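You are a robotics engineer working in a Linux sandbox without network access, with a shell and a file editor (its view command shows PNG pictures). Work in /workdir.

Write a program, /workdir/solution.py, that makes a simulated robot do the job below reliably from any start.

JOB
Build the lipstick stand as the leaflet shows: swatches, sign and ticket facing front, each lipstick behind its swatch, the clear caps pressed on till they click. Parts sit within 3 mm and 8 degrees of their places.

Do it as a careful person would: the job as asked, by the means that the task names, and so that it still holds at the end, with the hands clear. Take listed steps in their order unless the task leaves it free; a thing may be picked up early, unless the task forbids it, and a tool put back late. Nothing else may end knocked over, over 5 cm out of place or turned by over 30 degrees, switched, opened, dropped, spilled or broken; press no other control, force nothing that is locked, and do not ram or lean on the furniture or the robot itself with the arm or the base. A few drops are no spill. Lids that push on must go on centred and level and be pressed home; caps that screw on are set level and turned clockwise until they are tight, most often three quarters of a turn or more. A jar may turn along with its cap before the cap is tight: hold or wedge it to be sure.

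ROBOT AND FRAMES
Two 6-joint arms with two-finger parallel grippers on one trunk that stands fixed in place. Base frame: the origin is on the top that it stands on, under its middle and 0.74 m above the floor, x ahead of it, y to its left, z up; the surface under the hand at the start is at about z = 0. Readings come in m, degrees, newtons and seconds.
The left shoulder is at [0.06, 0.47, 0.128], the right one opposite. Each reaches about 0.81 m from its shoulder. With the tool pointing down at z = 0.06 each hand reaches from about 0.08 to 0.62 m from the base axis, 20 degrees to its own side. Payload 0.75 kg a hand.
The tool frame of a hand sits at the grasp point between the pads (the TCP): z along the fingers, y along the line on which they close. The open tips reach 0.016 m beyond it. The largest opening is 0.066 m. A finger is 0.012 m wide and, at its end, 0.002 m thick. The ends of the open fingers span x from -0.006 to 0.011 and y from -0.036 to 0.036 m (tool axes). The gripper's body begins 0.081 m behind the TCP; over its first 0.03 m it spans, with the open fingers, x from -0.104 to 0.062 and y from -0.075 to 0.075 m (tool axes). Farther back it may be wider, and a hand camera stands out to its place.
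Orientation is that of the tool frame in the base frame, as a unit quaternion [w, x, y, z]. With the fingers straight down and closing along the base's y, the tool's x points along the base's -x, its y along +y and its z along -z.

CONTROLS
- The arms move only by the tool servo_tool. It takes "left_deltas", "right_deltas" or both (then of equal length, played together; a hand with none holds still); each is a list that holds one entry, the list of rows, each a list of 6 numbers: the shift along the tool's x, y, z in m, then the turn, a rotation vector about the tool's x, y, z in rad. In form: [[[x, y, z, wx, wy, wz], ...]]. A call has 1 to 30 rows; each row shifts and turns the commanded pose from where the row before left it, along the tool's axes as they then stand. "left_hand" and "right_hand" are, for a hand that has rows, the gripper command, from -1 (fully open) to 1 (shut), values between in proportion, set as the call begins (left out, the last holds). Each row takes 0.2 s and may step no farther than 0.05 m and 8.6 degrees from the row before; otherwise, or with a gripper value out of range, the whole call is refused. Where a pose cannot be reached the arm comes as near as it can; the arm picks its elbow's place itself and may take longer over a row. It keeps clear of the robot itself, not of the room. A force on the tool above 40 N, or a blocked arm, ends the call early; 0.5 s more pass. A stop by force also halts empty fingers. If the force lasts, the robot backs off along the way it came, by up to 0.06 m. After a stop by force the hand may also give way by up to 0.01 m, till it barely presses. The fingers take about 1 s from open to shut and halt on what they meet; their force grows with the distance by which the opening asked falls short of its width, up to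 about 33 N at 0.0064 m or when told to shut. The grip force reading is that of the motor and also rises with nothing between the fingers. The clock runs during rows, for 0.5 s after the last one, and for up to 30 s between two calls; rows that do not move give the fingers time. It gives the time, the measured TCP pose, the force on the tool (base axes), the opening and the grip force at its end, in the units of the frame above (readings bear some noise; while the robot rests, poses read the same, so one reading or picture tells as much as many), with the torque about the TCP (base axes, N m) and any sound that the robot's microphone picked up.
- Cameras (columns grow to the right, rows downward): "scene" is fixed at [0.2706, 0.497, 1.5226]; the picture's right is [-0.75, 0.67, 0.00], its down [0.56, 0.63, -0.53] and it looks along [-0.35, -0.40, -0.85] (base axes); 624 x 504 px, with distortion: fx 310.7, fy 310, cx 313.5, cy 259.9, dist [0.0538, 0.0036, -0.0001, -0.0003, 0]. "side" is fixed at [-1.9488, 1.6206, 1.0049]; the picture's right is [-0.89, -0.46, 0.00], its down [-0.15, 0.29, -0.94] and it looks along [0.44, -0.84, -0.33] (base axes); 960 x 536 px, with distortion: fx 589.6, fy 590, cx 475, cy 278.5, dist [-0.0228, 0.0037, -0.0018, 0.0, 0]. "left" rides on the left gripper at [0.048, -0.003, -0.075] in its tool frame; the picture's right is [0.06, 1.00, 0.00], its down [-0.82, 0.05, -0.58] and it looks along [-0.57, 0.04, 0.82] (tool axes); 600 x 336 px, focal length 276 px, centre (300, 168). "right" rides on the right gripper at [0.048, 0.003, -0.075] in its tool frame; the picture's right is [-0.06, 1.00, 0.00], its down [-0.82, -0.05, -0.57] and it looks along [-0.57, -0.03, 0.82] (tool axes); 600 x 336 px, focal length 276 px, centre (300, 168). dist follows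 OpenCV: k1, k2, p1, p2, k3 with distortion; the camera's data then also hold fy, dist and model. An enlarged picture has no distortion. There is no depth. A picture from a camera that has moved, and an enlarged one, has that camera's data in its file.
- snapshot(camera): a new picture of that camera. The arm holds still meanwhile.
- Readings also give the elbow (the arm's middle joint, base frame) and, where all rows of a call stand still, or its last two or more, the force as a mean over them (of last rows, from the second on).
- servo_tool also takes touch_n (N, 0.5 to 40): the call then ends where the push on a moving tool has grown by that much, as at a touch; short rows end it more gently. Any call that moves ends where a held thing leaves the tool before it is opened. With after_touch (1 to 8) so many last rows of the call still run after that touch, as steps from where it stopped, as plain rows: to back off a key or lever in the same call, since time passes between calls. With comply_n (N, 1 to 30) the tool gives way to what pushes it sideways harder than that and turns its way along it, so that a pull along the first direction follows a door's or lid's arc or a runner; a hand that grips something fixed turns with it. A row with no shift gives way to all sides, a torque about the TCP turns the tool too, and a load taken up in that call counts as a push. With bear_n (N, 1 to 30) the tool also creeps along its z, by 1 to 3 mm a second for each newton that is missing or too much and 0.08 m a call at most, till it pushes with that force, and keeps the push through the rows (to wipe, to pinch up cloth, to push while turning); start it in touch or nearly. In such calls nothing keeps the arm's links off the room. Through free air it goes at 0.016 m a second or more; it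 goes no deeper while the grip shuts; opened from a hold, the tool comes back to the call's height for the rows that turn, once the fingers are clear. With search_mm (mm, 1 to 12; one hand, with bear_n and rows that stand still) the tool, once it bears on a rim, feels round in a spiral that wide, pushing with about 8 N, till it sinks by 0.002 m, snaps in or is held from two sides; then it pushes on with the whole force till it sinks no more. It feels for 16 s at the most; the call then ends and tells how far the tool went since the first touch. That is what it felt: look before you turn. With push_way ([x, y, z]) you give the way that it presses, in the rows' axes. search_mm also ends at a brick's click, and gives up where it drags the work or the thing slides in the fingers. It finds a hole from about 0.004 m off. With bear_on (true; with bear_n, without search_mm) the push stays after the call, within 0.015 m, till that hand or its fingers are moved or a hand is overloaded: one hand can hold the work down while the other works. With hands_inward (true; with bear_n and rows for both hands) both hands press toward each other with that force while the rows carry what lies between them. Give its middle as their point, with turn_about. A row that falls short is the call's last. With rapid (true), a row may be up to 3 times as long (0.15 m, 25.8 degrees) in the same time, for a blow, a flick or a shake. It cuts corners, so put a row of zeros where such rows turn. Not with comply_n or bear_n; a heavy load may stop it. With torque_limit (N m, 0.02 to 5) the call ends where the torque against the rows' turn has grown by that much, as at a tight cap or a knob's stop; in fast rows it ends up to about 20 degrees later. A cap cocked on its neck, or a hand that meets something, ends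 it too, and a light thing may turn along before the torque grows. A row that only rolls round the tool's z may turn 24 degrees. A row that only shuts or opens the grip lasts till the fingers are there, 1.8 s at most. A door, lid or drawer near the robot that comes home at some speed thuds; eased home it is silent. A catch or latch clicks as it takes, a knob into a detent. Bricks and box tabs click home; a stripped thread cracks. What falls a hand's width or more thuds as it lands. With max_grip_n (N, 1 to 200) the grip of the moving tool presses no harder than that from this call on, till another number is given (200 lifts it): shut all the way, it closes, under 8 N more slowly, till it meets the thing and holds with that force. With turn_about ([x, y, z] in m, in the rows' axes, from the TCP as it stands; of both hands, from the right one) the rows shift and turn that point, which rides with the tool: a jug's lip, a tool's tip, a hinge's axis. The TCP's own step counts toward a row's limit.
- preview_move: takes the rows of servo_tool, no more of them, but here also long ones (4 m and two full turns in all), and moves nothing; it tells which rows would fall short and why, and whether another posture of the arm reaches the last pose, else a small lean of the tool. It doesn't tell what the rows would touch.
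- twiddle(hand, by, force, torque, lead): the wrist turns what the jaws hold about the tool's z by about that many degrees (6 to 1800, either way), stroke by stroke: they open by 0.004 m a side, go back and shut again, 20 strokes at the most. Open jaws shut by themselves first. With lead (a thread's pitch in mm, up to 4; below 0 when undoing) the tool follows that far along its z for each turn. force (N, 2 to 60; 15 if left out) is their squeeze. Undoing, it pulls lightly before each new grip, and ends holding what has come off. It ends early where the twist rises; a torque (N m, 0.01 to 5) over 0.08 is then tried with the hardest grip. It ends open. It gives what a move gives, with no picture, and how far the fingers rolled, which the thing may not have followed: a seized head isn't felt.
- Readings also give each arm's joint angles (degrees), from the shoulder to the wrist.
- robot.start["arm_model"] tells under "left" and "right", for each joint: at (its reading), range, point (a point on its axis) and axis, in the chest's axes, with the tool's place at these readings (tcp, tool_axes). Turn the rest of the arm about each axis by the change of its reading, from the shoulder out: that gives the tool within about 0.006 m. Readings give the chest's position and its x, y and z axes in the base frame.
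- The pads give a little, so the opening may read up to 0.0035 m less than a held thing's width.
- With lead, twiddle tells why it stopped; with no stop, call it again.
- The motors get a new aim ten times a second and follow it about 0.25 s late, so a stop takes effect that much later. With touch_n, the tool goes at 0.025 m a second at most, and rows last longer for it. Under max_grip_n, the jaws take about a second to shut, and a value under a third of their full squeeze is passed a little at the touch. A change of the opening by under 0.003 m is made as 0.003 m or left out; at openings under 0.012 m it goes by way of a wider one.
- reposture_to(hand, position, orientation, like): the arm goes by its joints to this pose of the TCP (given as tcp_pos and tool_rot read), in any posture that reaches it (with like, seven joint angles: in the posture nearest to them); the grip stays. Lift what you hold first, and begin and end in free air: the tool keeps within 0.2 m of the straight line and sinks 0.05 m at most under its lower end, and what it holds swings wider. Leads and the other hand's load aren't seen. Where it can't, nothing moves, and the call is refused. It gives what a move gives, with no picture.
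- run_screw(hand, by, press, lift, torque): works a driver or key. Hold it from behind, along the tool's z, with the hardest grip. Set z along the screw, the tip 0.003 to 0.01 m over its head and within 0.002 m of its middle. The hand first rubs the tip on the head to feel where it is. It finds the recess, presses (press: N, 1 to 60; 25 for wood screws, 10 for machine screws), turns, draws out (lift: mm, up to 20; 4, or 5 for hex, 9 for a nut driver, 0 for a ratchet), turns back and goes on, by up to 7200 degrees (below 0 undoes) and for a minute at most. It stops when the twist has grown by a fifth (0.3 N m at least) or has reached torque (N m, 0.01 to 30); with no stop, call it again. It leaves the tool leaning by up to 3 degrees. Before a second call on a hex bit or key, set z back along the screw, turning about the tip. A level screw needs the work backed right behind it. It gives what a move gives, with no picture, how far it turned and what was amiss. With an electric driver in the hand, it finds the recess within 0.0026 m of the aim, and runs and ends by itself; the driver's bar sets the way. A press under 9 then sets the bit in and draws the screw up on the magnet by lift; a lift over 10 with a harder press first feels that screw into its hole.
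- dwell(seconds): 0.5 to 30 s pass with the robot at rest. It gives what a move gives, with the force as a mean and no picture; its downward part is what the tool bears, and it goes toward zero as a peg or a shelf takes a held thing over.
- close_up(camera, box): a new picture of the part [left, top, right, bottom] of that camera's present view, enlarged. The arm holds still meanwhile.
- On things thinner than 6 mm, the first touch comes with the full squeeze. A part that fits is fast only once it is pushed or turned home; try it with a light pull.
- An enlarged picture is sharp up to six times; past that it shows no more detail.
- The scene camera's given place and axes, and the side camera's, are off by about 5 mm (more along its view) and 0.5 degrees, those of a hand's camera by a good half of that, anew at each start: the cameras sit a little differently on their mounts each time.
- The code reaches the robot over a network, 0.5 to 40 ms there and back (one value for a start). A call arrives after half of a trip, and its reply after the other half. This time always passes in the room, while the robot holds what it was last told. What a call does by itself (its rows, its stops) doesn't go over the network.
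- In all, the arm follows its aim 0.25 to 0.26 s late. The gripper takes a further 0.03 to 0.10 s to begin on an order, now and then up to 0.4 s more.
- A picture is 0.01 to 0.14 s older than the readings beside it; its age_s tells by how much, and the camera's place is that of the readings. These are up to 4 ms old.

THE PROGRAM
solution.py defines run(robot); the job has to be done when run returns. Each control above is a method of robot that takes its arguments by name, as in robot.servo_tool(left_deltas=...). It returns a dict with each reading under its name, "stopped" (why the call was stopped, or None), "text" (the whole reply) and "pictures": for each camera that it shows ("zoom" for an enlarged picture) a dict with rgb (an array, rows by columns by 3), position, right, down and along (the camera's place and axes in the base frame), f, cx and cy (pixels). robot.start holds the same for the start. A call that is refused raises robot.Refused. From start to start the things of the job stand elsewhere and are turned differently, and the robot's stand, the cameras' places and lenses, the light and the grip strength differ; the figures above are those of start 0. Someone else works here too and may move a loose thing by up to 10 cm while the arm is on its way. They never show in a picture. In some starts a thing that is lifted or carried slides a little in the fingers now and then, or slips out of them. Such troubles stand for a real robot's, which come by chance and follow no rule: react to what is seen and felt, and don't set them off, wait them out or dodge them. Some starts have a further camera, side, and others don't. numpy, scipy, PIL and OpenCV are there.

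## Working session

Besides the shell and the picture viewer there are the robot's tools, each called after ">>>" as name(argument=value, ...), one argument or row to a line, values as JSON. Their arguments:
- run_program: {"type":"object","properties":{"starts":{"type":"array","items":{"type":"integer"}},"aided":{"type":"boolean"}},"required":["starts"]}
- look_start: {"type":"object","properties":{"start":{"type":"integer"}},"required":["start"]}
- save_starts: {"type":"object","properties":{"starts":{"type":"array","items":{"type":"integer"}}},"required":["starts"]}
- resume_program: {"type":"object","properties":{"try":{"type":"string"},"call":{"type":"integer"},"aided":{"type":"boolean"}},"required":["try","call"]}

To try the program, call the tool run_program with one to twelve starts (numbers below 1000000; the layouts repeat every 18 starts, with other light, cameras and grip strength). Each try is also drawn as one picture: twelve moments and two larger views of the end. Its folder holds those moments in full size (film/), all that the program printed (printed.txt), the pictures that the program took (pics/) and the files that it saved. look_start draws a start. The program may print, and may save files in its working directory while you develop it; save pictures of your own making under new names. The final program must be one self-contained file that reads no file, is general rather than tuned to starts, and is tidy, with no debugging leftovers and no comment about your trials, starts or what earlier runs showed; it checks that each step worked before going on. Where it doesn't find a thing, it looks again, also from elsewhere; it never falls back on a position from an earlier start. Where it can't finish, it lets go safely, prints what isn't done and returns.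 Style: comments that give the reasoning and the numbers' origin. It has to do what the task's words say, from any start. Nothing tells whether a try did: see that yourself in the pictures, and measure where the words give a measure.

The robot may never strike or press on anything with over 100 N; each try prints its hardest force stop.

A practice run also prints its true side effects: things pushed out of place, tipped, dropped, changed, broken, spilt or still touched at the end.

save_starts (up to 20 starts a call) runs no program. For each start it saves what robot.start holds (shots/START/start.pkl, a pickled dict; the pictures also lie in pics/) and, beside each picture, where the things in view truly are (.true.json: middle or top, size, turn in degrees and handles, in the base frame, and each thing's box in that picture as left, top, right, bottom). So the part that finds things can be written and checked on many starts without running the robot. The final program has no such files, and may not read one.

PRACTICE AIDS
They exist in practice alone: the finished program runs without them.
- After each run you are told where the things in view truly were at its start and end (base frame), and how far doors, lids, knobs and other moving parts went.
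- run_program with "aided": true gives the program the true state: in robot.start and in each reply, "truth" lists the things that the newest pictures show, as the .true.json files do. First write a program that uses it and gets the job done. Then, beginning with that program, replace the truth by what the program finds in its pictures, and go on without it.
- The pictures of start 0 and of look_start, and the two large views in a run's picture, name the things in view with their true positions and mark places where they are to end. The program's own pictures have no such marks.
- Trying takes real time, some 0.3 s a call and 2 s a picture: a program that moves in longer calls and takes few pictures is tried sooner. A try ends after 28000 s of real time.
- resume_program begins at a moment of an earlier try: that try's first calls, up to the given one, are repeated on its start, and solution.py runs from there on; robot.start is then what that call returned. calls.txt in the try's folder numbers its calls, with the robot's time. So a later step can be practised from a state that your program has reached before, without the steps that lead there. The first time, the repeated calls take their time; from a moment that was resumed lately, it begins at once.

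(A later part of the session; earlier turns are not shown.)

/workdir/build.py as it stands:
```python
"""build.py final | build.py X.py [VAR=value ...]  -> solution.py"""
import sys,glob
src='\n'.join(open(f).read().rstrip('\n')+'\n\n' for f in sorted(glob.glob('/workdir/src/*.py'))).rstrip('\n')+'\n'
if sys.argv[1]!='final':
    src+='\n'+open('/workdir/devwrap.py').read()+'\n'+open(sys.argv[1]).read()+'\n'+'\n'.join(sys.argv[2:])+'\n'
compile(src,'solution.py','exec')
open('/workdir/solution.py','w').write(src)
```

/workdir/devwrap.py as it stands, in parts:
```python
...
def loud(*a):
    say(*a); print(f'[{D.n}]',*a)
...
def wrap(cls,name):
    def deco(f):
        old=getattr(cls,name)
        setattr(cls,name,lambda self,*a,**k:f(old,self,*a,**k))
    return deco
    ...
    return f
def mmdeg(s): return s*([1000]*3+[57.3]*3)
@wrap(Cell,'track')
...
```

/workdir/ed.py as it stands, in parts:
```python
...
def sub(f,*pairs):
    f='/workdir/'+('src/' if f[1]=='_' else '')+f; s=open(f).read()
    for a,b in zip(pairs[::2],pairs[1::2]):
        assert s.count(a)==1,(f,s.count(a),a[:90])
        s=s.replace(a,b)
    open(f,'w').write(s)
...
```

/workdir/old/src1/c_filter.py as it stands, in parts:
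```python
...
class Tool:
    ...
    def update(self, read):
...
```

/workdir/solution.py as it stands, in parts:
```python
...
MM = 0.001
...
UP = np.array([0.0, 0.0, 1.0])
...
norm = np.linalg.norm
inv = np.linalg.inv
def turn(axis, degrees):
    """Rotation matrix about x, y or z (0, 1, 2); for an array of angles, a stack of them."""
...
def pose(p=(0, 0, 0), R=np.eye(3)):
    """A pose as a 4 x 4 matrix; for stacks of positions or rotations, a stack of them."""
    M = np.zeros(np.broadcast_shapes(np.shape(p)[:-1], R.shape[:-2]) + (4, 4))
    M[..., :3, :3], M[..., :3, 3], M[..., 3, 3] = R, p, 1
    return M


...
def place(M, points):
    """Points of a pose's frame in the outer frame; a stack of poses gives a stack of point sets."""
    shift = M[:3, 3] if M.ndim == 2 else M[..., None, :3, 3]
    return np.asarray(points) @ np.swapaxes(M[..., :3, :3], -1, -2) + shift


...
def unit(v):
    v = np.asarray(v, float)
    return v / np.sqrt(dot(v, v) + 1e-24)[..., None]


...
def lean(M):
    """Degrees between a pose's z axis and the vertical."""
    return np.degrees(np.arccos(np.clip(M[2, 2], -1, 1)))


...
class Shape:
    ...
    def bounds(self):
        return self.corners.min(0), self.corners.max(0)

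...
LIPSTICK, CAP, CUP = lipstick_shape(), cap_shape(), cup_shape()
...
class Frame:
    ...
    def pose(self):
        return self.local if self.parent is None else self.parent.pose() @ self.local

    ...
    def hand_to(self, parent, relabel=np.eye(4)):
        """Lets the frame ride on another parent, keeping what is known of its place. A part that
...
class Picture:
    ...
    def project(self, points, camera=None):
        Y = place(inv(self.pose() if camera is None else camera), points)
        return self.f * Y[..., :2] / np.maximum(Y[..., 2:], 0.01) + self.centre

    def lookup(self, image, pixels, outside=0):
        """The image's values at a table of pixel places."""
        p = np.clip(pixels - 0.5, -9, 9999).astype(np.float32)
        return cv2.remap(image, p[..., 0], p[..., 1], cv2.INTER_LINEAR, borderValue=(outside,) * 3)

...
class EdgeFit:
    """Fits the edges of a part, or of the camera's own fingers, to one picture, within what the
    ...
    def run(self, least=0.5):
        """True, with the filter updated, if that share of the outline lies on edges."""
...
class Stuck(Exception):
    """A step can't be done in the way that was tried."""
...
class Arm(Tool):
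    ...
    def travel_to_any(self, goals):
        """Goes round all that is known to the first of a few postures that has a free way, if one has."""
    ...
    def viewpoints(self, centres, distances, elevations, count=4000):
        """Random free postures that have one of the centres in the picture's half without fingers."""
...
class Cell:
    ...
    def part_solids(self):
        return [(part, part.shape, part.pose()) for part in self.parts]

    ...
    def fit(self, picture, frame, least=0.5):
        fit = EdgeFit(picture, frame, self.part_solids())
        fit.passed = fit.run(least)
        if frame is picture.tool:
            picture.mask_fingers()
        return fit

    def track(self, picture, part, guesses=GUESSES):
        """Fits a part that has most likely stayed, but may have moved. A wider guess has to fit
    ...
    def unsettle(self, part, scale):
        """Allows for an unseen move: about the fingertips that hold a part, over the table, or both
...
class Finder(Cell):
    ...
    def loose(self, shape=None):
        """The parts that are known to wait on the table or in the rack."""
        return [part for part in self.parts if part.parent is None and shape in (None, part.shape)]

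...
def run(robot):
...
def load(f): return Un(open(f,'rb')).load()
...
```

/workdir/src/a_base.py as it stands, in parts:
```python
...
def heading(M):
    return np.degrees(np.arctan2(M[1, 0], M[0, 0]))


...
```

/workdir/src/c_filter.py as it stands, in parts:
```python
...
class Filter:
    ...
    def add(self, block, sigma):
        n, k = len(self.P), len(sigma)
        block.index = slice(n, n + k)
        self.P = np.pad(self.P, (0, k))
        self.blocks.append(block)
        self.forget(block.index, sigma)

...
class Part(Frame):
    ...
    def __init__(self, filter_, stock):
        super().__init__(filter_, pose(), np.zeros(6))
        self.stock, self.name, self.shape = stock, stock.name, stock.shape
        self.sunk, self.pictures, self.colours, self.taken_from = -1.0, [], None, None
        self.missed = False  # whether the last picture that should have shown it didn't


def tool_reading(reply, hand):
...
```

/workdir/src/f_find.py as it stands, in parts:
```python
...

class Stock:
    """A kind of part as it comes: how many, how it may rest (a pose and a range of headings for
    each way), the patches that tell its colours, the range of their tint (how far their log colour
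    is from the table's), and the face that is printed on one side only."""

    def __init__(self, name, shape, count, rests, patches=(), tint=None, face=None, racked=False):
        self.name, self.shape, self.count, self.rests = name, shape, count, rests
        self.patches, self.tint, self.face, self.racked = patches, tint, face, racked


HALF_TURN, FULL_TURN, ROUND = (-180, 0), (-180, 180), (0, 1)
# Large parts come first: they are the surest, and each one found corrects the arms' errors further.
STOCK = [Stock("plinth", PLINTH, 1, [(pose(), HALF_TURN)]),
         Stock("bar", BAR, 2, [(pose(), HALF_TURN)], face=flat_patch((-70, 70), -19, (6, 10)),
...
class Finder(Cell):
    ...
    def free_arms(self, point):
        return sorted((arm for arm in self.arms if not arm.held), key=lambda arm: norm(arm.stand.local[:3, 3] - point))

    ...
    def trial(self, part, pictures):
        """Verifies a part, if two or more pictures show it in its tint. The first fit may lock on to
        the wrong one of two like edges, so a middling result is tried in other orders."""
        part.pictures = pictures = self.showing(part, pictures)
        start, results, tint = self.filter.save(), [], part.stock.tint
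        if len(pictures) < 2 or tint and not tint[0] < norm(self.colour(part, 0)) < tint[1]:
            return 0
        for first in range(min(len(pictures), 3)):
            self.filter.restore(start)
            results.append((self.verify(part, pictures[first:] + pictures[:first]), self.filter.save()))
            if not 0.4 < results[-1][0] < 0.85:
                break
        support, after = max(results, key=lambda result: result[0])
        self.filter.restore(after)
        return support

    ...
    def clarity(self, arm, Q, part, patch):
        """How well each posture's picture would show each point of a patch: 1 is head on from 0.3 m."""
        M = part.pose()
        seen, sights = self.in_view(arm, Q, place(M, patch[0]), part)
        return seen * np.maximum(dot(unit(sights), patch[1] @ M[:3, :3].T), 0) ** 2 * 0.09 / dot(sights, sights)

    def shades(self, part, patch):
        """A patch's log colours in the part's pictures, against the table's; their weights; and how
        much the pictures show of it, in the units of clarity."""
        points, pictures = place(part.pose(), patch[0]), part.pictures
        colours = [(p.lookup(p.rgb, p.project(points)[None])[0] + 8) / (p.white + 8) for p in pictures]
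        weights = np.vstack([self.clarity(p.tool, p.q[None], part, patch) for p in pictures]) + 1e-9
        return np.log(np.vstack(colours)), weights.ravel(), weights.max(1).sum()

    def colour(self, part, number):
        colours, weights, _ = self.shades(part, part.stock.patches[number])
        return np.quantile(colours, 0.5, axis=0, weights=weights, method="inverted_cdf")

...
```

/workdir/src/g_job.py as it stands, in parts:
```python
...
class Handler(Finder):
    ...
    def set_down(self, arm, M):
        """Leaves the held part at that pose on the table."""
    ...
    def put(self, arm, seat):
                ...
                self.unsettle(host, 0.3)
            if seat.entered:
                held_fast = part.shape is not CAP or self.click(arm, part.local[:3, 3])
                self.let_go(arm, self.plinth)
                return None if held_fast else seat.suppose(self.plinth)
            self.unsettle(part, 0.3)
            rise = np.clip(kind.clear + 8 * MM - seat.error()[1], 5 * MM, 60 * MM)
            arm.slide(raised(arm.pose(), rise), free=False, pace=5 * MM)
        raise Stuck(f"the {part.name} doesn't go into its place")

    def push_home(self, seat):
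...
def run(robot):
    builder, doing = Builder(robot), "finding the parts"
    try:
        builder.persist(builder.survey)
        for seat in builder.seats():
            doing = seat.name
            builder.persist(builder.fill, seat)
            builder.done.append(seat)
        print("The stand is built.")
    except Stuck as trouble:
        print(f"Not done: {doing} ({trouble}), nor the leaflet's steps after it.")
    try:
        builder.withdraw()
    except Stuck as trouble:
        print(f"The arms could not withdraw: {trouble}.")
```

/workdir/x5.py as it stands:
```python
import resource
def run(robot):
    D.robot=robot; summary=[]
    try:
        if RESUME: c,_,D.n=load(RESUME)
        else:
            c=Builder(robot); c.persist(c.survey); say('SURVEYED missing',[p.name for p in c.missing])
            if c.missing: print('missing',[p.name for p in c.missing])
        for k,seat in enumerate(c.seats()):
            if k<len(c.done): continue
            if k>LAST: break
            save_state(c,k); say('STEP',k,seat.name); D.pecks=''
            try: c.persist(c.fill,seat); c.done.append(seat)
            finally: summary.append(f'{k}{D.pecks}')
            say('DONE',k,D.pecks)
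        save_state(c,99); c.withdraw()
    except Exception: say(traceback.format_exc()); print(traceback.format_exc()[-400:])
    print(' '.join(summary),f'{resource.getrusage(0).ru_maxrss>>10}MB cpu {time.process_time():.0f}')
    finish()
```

View /workdir/tmp/m.png

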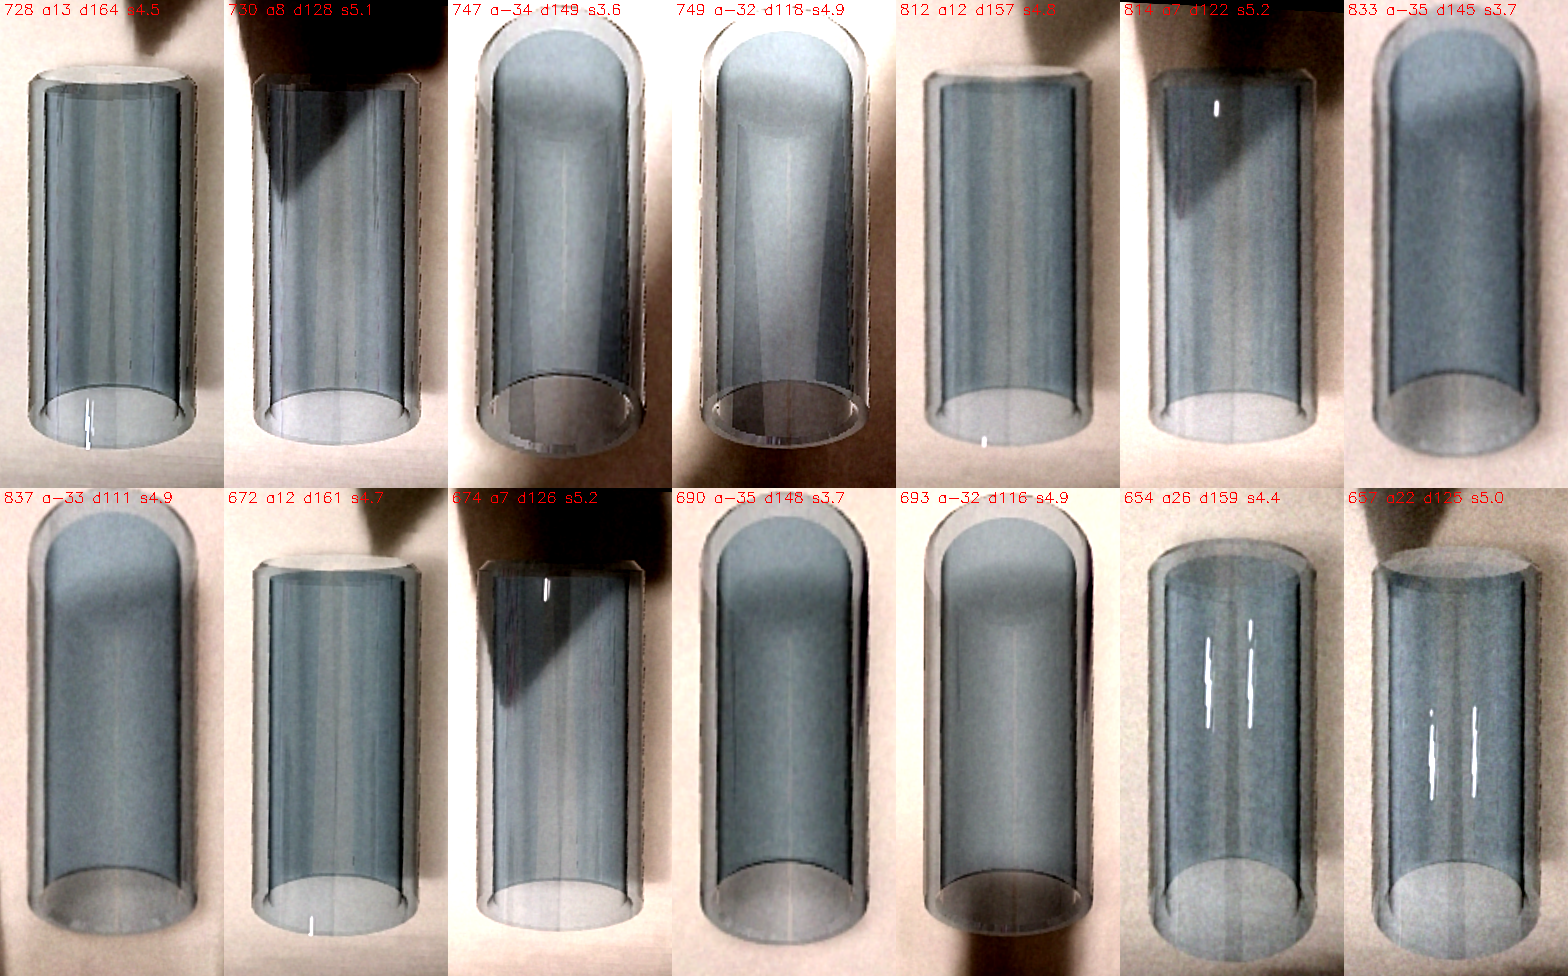

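```bash
cd /workdir && cat > t.py <<'EOF'
from solution import *
import glob
FLIP=pose(CAP.bounds[1] * UP, turn(0, 180))
def disc(z,s):
    pts=MM*np.array([(x,y,z) for x in (-4,0,4) for y in (-4,0,4)]); return pts,np.tile(s*UP,(9,1))
rows=[]
for d,fl in (('036_start39',1),('036_start57',1),('036_start75',1),('033_start3',0),('034_start21',0)):
    for f in sorted(glob.glob(f'runs/{d}/state_*.pkl'))[::-1]:
        c,k,n=load(f)
        caps=[p for p in c.loose(CAP) if lean(p.pose())>45]
        if caps: break
    else: print(d,'none'); continue
    cap=caps[0]
    if fl: cap.hand_to(None,FLIP)
    print(d,f[-8:],cap.pose()[:3,3]*1000,cap.pose()[:3,2],len(cap.pictures))
    ims=[]
    for pic in cap.pictures:
        M=cap.pose(); eye=place(inv(M),pic.pose()[:3,3]); ang=np.degrees(np.arcsin(unit(eye-0.0215*UP)[2]))
        cols=[np.log((pic.lookup(pic.rgb,pic.project(place(M,disc(z,1)[0]))[None])[0].mean(0)+8)/(pic.white+8)) for z in (1,21,41)]
        print(f'  a{ang:4.0f} d{norm(eye)*1000:.0f} f{pic.f:.0f}',np.array([x[2]-x[0] for x in cols])*100,np.array([x.mean() for x in cols])*100)
        side=unit(np.cross(UP,eye)); zz,xx=np.meshgrid(np.arange(62,-19,-.4),np.arange(-20,20,.4),indexing='ij')
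        P=MM*(zz[...,None]*UP+xx[...,None]*side)
        im=pic.lookup(pic.rgb,pic.project(place(M,P.reshape(-1,3))).reshape(*zz.shape,2))
        im=np.clip((im/np.median(im,(0,1))-1)*400+140,0,255).astype('u1')[:,:,::-1].copy()
        for z in (1,41): cv2.circle(im,(50,int((62-z)/.4)),2,(0,0,255),-1)
        ims.append(im)
    rows.append(np.hstack((ims+[ims[0]*0]*9)[:9]))
cv2.imwrite('tmp/m.png',np.vstack(rows))
EOF
python t.py
```

```text
036_start39 0722.pkl [ 150.08 -384.19   11.46] [ 0.81  0.59 -0.03] 8
  a  34 d425 f276 [4.54 7.48 6.55] [-15.51 -24.6  -27.13]
  a   2 d430 f276 [6.38 8.21 6.43] [-16.52 -16.54  -9.29]
  a  19 d493 f276 [  6.23   9.24 -11.7 ] [ -6.85  -9.67 -18.32]
  a  49 d637 f276 [4.41 7.73 9.35] [-55.76 -30.25 -37.73]
  a   6 d334 f276 [17.75 10.73  5.16] [-317.72 -172.16  -15.29]
  a -17 d324 f276 [ 8.05 10.51 -3.81] [  -9.17  -20.52 -146.91]
  a  15 d394 f276 [-6.53  1.64  5.55] [-186.4  -114.74  -16.14]
  a  34 d647 f276 [-34.94   7.31   6.39] [-28.19 -24.29 -28.  ]
036_start57 0808.pkl [ 154.15 -381.94    9.68] [0.81 0.59 0.  ] 6
  a   4 d296 f276 [3.11 9.39 8.78] [ -4.36 -11.14  -4.75]
  a  31 d325 f276 [5.16 9.37 8.99] [-16.27 -20.85 -21.01]
  a  31 d368 f276 [5.59 8.82 8.41] [-17.77 -22.87 -26.52]
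  a  12 d342 f276 [ 5.17 10.57  9.22] [-22.82 -20.03 -40.15]
  a  34 d484 f276 [ 7.23 10.61  9.71] [-34.08 -12.26 -19.25]
  a  12 d221 f939 [4.57 8.96 9.3 ] [ -8.52 -15.85 -14.29]
036_start75 0667.pkl [ 156.61 -382.78   10.86] [ 0.78  0.62 -0.02] 9
  a  19 d364 f276 [4.22 7.71 6.58] [-11.52 -18.18 -19.2 ]
  a   4 d432 f276 [6.72 9.4  6.51] [-10.03 -12.07  -5.05]
  a  21 d496 f276 [ 6.6   9.95 -5.8 ] [ -5.1  -10.1  -19.58]
  a   5 d327 f276 [3.28 9.48 8.74] [-313.54  -13.42  -11.89]
  a  41 d487 f276 [5.54 8.82 9.7 ] [-17.09 -18.98 -23.98]
  a  36 d356 f276 [2.78 8.22 8.61] [-65.18 -28.7  -20.69]
  a  36 d651 f276 [-30.74   9.91   8.3 ] [-43.33 -20.99 -27.71]
  a  55 d879 f276 [ 9.15 10.96 14.21] [-69.99 -32.39 -35.72]
  a  25 d651 f1102 [  1.65 -24.55 -10.1 ] [-141.54  -40.54  -24.38]
033_start3 0649.pkl [ 152.02 -382.22    9.79] [ 0.8  0.6 -0. ] 7
  a  -4 d409 f276 [ 7.14 11.    6.58] [-1.86  1.97 -2.14]
  a  42 d420 f276 [5.61 8.7  8.89] [-17.32 -19.9  -18.23]
  a  46 d613 f276 [6.83 9.55 8.42] [-30.7  -15.52 -21.22]
  a   7 d330 f276 [14.69  8.51  6.7 ] [-317.45  -10.76  -12.74]
  a  -7 d393 f276 [8.21 8.93 7.14] [-207.03  -26.43  -11.68]
  a  37 d358 f276 [1.92 7.31 8.98] [-79.15 -36.57 -19.81]
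  a  54 d880 f276 [ 7.65 10.11 12.68] [-48.62 -17.83 -20.19]
034_start21 0760.pkl [ 190.48 -359.49   10.29] [-0.8  -0.6   0.02] 8
  a -34 d400 f276 [7.08 7.36 4.95] [-24.29 -23.1  -14.59]
  a  -3 d429 f276 [3.07 9.47 9.06] [-10.   -16.55 -13.26]
  a -42 d398 f276 [6.88 7.22 4.45] [-29.54 -28.47 -20.68]
  a -20 d480 f276 [-1.22 10.32  7.29] [-15.03  -9.3  -10.26]
  a  -5 d325 f276 [ 5.46  9.35 12.37] [  -8.25  -14.11 -330.53]
  a -14 d379 f276 [ 4.62  8.56 -3.53] [ -11.31  -15.84 -136.43]
  a -35 d626 f276 [  6.59   8.46 -24.07] [-22.98 -20.79 -41.3 ]
  a -50 d613 f276 [7.89 6.76 6.76] [-293.08 -317.94 -317.94]/workdir/t.py:24: RuntimeWarning: divide by zero encountered in divide
  im=np.clip((im/np.median(im,(0,1))-1)*400+140,0,255).astype('u1')[:,:,::-1].copy()
/workdir/t.py:24: RuntimeWarning: invalid value encountered in divide
  im=np.clip((im/np.median(im,(0,1))-1)*400+140,0,255).astype('u1')[:,:,::-1].copy()
/workdir/t.py:24: RuntimeWarning: invalid value encountered in cast
  im=np.clip((im/np.median(im,(0,1))-1)*400+140,0,255).astype('u1')[:,:,::-1].copy()
```

View /workdir/tmp/m.png

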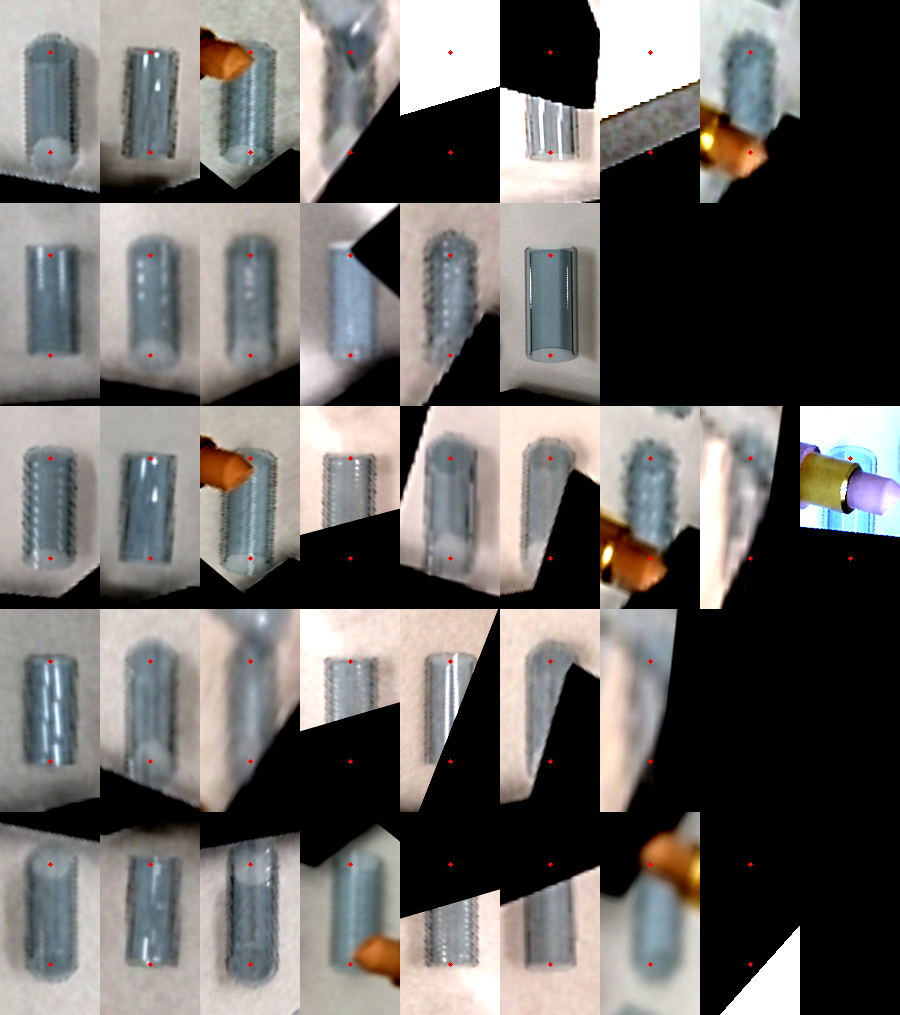

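```bash
cd /workdir && cat > t.py <<'EOF'
from solution import *
T=[('036_start39',n,1) for n in (728,730,747,749)]+[('036_start57',n,1) for n in (812,814,833,837)]+[('036_start75',n,1) for n in (672,674,690,693)]+[('033_start3',n,0) for n in (654,657)]
FLIP=pose(CAP.bounds[1] * UP, turn(0, 180))
def disc(z): return MM*np.array([(x,y,z) for x in (-4,0,4) for y in (-4,0,4)])
for d,n,fl in T:
  for wrong in (0,1):
    c,pic=load(f'runs/{d}/p{n:04d}.pkl')
    cap=min([p for p in c.parts if p.shape is CAP],key=lambda p:norm(p.pose()[:3,3]-pic.pose()[:3,3]))
    if fl!=wrong: cap.hand_to(cap.parent,FLIP)
    c.unsettle(cap,.5); fit=EdgeFit(pic,cap,c.part_solids()); fit.run(.3)
    M=cap.pose(); eye=place(inv(M),pic.pose()[:3,3]); ang=np.degrees(np.arcsin(unit(eye-0.0215*UP)[2]))
    cols=[np.log((pic.lookup(pic.rgb,pic.project(place(M,disc(z)))[None])[0]+8)/(pic.white+8)) for z in (1.5,21,41.5)]
    print(f'{d[-7:]} {n} a{ang:4.0f}' if not wrong else '   wrong:',np.array([np.median(x[:,2]-x[:,0]) for x in cols])*100,end='\n' if wrong else '')
EOF
python t.py
```

```text
start39 728 a  13 [5.04 7.1  3.48]   wrong: [5.87 7.21 4.95]
start39 730 a   8 [5.26 7.78 1.27]   wrong: [3.11 7.1  5.13]
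start39 747 a -34 [2.03 7.46 8.09]   wrong: [8.24 7.45 2.62]
start39 749 a -32 [1.51 6.79 8.03]   wrong: [7.71 7.13 2.25]
start57 812 a  12 [5.63 8.78 7.1 ]   wrong: [9.2  8.87 5.45]
start57 814 a   7 [5.08 8.86 4.35]   wrong: [8.29 8.8  5.08]
start57 833 a -35 [3.79 8.16 8.96]   wrong: [9.13 8.15 3.88]
start57 837 a -33 [4.06 9.15 9.62]   wrong: [9.33 9.15 4.57]
start75 672 a  12 [4.4  9.16 6.42]   wrong: [8.66 9.23 4.7 ]
start75 674 a   7 [5.1  9.12 2.57]   wrong: [6.8  9.4  5.15]
start75 690 a -35 [ 4.99  9.61 10.12]   wrong: [9.86 9.58 5.21]
start75 693 a -32 [3.35 9.29 9.35]   wrong: [9.41 9.36 3.46]
_start3 654 a  26 [5.22 8.67 5.68]   wrong: [7.3  8.34 4.93]
_start3 657 a  22 [5.68 9.14 4.79]   wrong: [6.97 8.36 5.3 ]
```

```bash
cd /workdir && cat ed.py && cat > t.py <<'EOF'
from ed import *
sub('f_find.py','''class Stock:
    """A kind''','''def disc_patch(z, normal):
    points = MM * np.array(list(itertools.product((-4, 0, 4), (-4, 0, 4), [z])))
    return points, np.tile(normal, (len(points), 1))


class Stock:
    """A kind''',
'''HALF_TURN, FULL_TURN, ROUND = (-180, 0), (-180, 180), (0, 1)
''','''HALF_TURN, FULL_TURN, ROUND = (-180, 0), (-180, 180), (0, 1)
END_FOR_END = pose(CAP.bounds[1] * UP, turn(0, 180))  # of a cap
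''',
'''norm(self.colour(part, 0))''','''norm(self.colour(part, part.stock.patches[0]))''')
s=open('src/f_find.py').read()
s=s[:s.index('    def colour(self, part, number):')]+'''    def colour(self, part, patch):
        colours, weights, _ = self.shades(part, patch)
        return np.quantile(colours, 0.5, axis=0, weights=weights, method="inverted_cdf")

    def study(self, part, patch, elevations):
        """Where a part's pictures so far show too little of a patch, a hand goes to look at it."""
        for arm in self.free_arms(part.pose()[:3, 3]):
            if self.shades(part, patch)[2] < 0.5:
                Q = arm.viewpoints(place(part.pose(), patch[0]).mean(0), (0.17, 0.28), elevations)
                if len(Q) and arm.travel_to_any(Q[np.argsort(-self.clarity(arm, Q, part, patch).sum(1))]):
                    picture = self.picture(arm)
                    if self.track(picture, part).passed:
                        part.pictures = [*part.pictures, picture]

    def tell_ends(self, cap):
        """Seen aslant through its wall, a lying cap is as blue at its top as in its middle. At its
        mouth the far wall is missing, and the log of blue over red is lower by 0.032."""
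        evidence, cap.toppled = 0, True
        for side in (1, -1):
            patches = [disc_patch(21.5 + along, -side * UP) for along in (20 * side, 0)]
            self.study(cap, patches[0], (40, 60))
            (end, weights, _), (middle, _, _) = (self.shades(cap, patch) for patch in patches)
            evidence += side * weights @ np.tanh((end - middle) @ (-1, 0, 1) / 0.016 + 1)
        if evidence < 0:
            cap.hand_to(None, END_FOR_END)

    def read(self, part):
        """Settles which side of a part is its front, or which end its top, and reads its colours."""
        if part.stock.face is not None:
            back = pose(R=turn(2, 180))
            sides = [self.shades(part, [place(M, values) for values in part.stock.face]) for M in (pose(), back)]
            near, far = (np.cov(colours.T, aweights=weights).trace() for colours, weights, _ in sides)
            if min(shown for _, _, shown in sides) > 0.2 and far > 4 * near:  # print varies; a blank face doesn't
                part.hand_to(None, back)
        if part.shape is CAP and lean(part.pose()) > 45:
            self.tell_ends(part)
        for patch in part.stock.patches:
            self.study(part, patch, (25, 55))
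        part.colours = np.array([self.colour(part, patch) for patch in part.stock.patches])
'''
open('src/f_find.py','w').write(s)
sub('c_filter.py','''        self.missed = False  # whether the last picture that should have shown it didn't
''','''        self.missed = False  # whether the last picture that should have shown it didn't
        self.toppled = False  # whether it is a cap that was found lying, so that its ends may be mistaken
''')
sub('g_job.py','''        raise Stuck(f"the {part.name} doesn't go into its place")
''','''        if part.toppled:
            self.set_down(arm, part.taken_from)
            part.hand_to(None, END_FOR_END)
        raise Stuck(f"the {part.name} doesn't go into its place")
''')
EOF
python t.py && echo "Part.toppled=False" >> devwrap.py && python build.py x5.py SAVE_PICS=True && cat > t.py <<'EOF'
from solution import *
import glob
Finder.study=lambda *a:None
for d,fl in (('036_start39',1),('036_start57',1),('036_start75',1),('033_start3',0),('034_start21',1)):
    for f in sorted(glob.glob(f'runs/{d}/state_*.pkl'))[::-1]:
        c,k,n=load(f)
        caps=[p for p in c.loose(CAP) if lean(p.pose())>45]
        if caps: break
    cap=caps[0]
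    for _ in range(2):
        a=cap.pose()[:3,2]; c.tell_ends(cap); print(d,a,cap.pose()[:3,2]); cap.hand_to(None,END_FOR_END)
EOF
python t.py
```

```text
import sys
def sub(f,*pairs):
    f='/workdir/'+('src/' if f[1]=='_' else '')+f; s=open(f).read()
    for a,b in zip(pairs[::2],pairs[1::2]):
        assert s.count(a)==1,(f,s.count(a),a[:90])
        s=s.replace(a,b)
    open(f,'w').write(s)
def between(f,start,end,new):
    f='/workdir/'+('src/' if f[1]=='_' else '')+f; s=open(f).read()
    assert s.count(start)==1,(f,s.count(start),start)
    i=s.index(start); j=s.index(end,i+1) if end else len(s)
    open(f,'w').write(s[:i]+new+s[j:])
036_start39 [-0.81 -0.59  0.03] [ 0.81  0.59 -0.03]
036_start39 [-0.81 -0.59  0.03] [ 0.81  0.59 -0.03]
036_start57 [-0.81 -0.59 -0.  ] [0.81 0.59 0.  ]
036_start57 [-0.81 -0.59 -0.  ] [0.81 0.59 0.  ]
036_start75 [-0.78 -0.62  0.02] [ 0.78  0.62 -0.02]
036_start75 [-0.78 -0.62  0.02] [ 0.78  0.62 -0.02]
033_start3 [ 0.8  0.6 -0. ] [ 0.8  0.6 -0. ]
033_start3 [-0.8 -0.6  0. ] [ 0.8  0.6 -0. ]
034_start21 [-0.8  -0.6   0.02] [ 0.8   0.6  -0.02]
034_start21 [-0.8  -0.6   0.02] [ 0.8   0.6  -0.02]
```

```bash
cd /workdir && awk 'length>120{print FILENAME":"FNR": "length}' src/*.py; cat src/a_base.py; python -m pyflakes --version 2>/dev/null; which flake8 pylint ruff pycodestyle
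```

```text
"""Builds the lipstick stand of the leaflet, step by step.

The arms are soft and their readings are degrees off, while the parts fit with under a millimetre
of play. So the program keeps one Kalman filter over the errors of both arms and the poses of all
parts, and feeds it by fitting the parts' edges to the pictures of the two hand cameras. Every
grip, and every insertion, is aimed from a picture taken just before it and checked after it.

Units are metres, radians inside formulas and degrees for joints and the named angles. Sizes of
the parts and of the gripper were measured on enlarged pictures of them.
"""
import contextlib
import functools
import itertools
import re

import cv2
import numpy as np
from scipy.optimize import linear_sum_assignment
from scipy.sparse.csgraph import dijkstra
from scipy.spatial.transform import Rotation

# ----------------------------------------------------------------------------------------------
# Poses and the arm's kinematics
# ----------------------------------------------------------------------------------------------
MM = 0.001
HANDS = ("left", "right")
UP = np.array([0.0, 0.0, 1.0])
DOWN = np.diag([-1.0, 1.0, -1.0])  # the tool pointing down, its camera toward the robot
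norm = np.linalg.norm
inv = np.linalg.inv


def turn(axis, degrees):
    """Rotation matrix about x, y or z (0, 1, 2); for an array of angles, a stack of them."""
    a = np.radians(degrees)
    R = np.zeros(np.shape(a) + (3, 3))
    i, j = (axis + 1) % 3, (axis + 2) % 3
    R[..., axis, axis] = 1
    R[..., i, i] = R[..., j, j] = np.cos(a)
    R[..., j, i] = np.sin(a)
    R[..., i, j] = -np.sin(a)
    return R


def pose(p=(0, 0, 0), R=np.eye(3)):
    """A pose as a 4 x 4 matrix; for stacks of positions or rotations, a stack of them."""
    M = np.zeros(np.broadcast_shapes(np.shape(p)[:-1], R.shape[:-2]) + (4, 4))
    M[..., :3, :3], M[..., :3, 3], M[..., 3, 3] = R, p, 1
    return M


def nudge(step):
    """The pose of a step given as shift and rotation vector."""
    return pose(step[:3], Rotation.from_rotvec(step[3:]).as_matrix())


def step_of(M):
    return np.r_[M[:3, 3], Rotation.from_matrix(M[:3, :3]).as_rotvec()]


def place(M, points):
    """Points of a pose's frame in the outer frame; a stack of poses gives a stack of point sets."""
    shift = M[:3, 3] if M.ndim == 2 else M[..., None, :3, 3]
    return np.asarray(points) @ np.swapaxes(M[..., :3, :3], -1, -2) + shift


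def raised(M, height):
    return pose(np.multiply.outer(height, UP)) @ M


def dot(a, b):
    return np.einsum("...i,...i->...", a, b)


def unit(v):
    v = np.asarray(v, float)
    return v / np.sqrt(dot(v, v) + 1e-24)[..., None]


def heading(M):
    return np.degrees(np.arctan2(M[1, 0], M[0, 0]))


def lean(M):
    """Degrees between a pose's z axis and the vertical."""
    return np.degrees(np.arccos(np.clip(M[2, 2], -1, 1)))


def twists(M):
    """The motions (velocity at the base origin, spin) of six small steps along a pose's axes."""
    R = M[:3, :3]
    return np.block([[R, np.cross(M[:3, 3], R.T).T], [np.zeros((3, 3)), R]])


def rigid(position, axes):
    """A pose from rounded axes, given as rows."""
    return pose(position, Rotation.from_matrix(np.transpose(axes)).as_matrix())


# Link lengths as arm_model gives them. Joints here are waist, shoulder, elbow, forearm roll,
# wrist bend and wrist roll, counted alike for both arms; base is the pose of the shoulder.
SHOULDER = {"left": pose((0.06, 0.47, 0.128)), "right": pose((0.06, -0.47, 0.128))}
UPPER_ARM, ELBOW_OFFSET, FOREARM, HAND = 0.3, 0.06, 0.3, 0.1997
JOINT_AXES = (2, 1, 1, 2, 1, 2)


def links(base, q):
    """Rotations and points of the six joints, and the TCP; q may be a stack of postures."""
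    q = np.asarray(q, float)
    turns = [base[:3, :3]] + [turn(axis, q[..., i]) for i, axis in enumerate(JOINT_AXES)]
    Rs = list(itertools.accumulate(turns, np.matmul))[1:]
    shoulder = np.broadcast_to(base[:3, 3], q.shape[:-1] + (3,))
    elbow = shoulder + Rs[1] @ [ELBOW_OFFSET, 0, UPPER_ARM]
    wrist = elbow + Rs[2][..., 2] * FOREARM
    return Rs, [shoulder, shoulder, elbow, wrist, wrist, wrist], wrist + Rs[5][..., 2] * HAND


def forward(base, q):
    Rs, _, tcp = links(base, q)
    return pose(tcp, Rs[5])


def inverse(base, M):
    """Joint angles, elbow up, for a tool pose or a stack of them. Out of reach the arm is straight."""
    M = inv(base) @ M
    w = M[..., :3, 3] - M[..., :3, 2] * HAND
    upper, offset = np.hypot(UPPER_ARM, ELBOW_OFFSET), np.arctan2(ELBOW_OFFSET, UPPER_ARM)
    bend = np.arccos(np.clip(((w * w).sum(-1) - upper ** 2 - FOREARM ** 2) / (2 * upper * FOREARM), -1, 1))
    rise = (np.arctan2(np.hypot(w[..., 0], w[..., 1]), w[..., 2]) - offset
            - np.arctan2(FOREARM * np.sin(bend), upper + FOREARM * np.cos(bend)))
    arm = np.degrees([np.arctan2(w[..., 1], w[..., 0]), rise, bend + offset])
    W = np.swapaxes(turn(2, arm[0]) @ turn(1, arm[1] + arm[2]), -1, -2) @ M[..., :3, :3]
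    wrist = np.degrees([np.arctan2(W[..., 1, 2], W[..., 0, 2]), np.arccos(np.clip(W[..., 2, 2], -1, 1)),
                        np.arctan2(W[..., 2, 1], -W[..., 2, 0])])
    return np.stack([*arm, *wrist], -1)


def joint_twists(base, q):
    """The tool's motion for one degree of each joint, in the form of twists()."""
    Rs, points, _ = links(base, q)
    axes = np.array([R[:, a] for R, a in zip(Rs, JOINT_AXES)])
    return np.radians(np.hstack([np.cross(points, axes), axes]).T)


def point_motion(W, points):
    """How points move with the twists that are the columns of W: points by 3 by columns."""
    return W[:3] + np.swapaxes(np.cross(W[3:].T, np.asarray(points)[:, None]), 1, 2)


def weight_moments(q):
    """The moment of the arm's weight about each joint, in kg m. The masses at the elbow, the wrist
    and the TCP are estimates; what counts is how the moments change with the posture."""
    _, points, tcp = links(pose(), q + np.vstack([np.zeros(6), np.eye(6)]))
    heights = (0.8 * points[2] + 1.2 * points[3] + 0.45 * tcp)[:, 2]
    return np.degrees(heights[1:] - heights[0])


def joint_room(q):
    """Degrees that a posture has to spare. The bounds lie inside the joints' ranges and keep off the
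    stretched elbow (11) and wrist (0); rolled far, the hand's large bracket nears the forearm."""
    room = np.minimum(q - [-120, -70, 22, -130, 15, -168], [120, 66, 165, 130, 120, 168] - q).min(-1)
    return np.minimum(room, np.interp(np.abs(q[..., 5]), (80, 130), (120, 95)) - q[..., 4])

which: no flake8 in (/usr/local/sbin:/usr/local/bin:/usr/sbin:/usr/bin:/sbin:/bin)
which: no pylint in (/usr/local/sbin:/usr/local/bin:/usr/sbin:/usr/bin:/sbin:/bin)
which: no ruff in (/usr/local/sbin:/usr/local/bin:/usr/sbin:/usr/bin:/sbin:/bin)
which: no pycodestyle in (/usr/local/sbin:/usr/local/bin:/usr/sbin:/usr/bin:/sbin:/bin)
```

```bash
cd /workdir && cat > t.py <<'EOF'
from ed import *
sub('g_job.py','''    except Stuck as trouble:
        print(f"Not done:''','''    except Exception as trouble:  # whatever the cause, the hands have to let go safely
        print(f"Not done:''')
EOF
python t.py && cat >> devwrap.py <<'EOF'
FORCE_WRONG=False
@wrap(Finder,'tell_ends')
def _(old,self,cap):
    a=cap.pose()[:3,2]; n=len(cap.pictures); old(self,cap); loud('ENDS',a,cap.pose()[:3,2],n,len(cap.pictures))
    if FORCE_WRONG and int(self.robot.start['pictures']['left']['rgb'].sum())%2: cap.hand_to(None,END_FOR_END); loud('forced wrong')
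EOF
python - <<'EOF'
import ast,glob,collections,re
src='\n'.join(open(f).read() for f in sorted(glob.glob('/workdir/src/*.py')))
t=ast.parse(src); uses=collections.Counter(); defs=set()
for n in ast.walk(t):
    if isinstance(n,ast.Name): (uses.update([n.id]) if isinstance(n.ctx,ast.Load) else defs.add(n.id))
    elif isinstance(n,ast.Attribute): (uses.update([n.attr]) if isinstance(n.ctx,ast.Load) else defs.add(n.attr))
    elif isinstance(n,(ast.FunctionDef,ast.ClassDef)): defs.add(n.name)
    elif isinstance(n,ast.arg): defs.add(n.arg)
print([d for d in defs if not uses[d]])
EOF
python build.py x5.py SAVE_PICS=True FORCE_WRONG=True; df -h /workdir | tail -1
```

```text
['heading', '_']
/dev/vda        252G   32G   50G  40% /
```

```bash
cd /workdir && cat > t.py <<'EOF'
from ed import *
sub('a_base.py','''def heading(M):
    return np.degrees(np.arctan2(M[1, 0], M[0, 0]))


''','')
sub('devwrap.py','def mmdeg(s):','''def heading(M): return np.degrees(np.arctan2(M[1, 0], M[0, 0]))
def mmdeg(s):''')
EOF
python t.py && python build.py x5.py SAVE_PICS=True FORCE_WRONG=True && python -c "import solution" && cp -r src old/src_ctx10a
```

```text
(no output)
```

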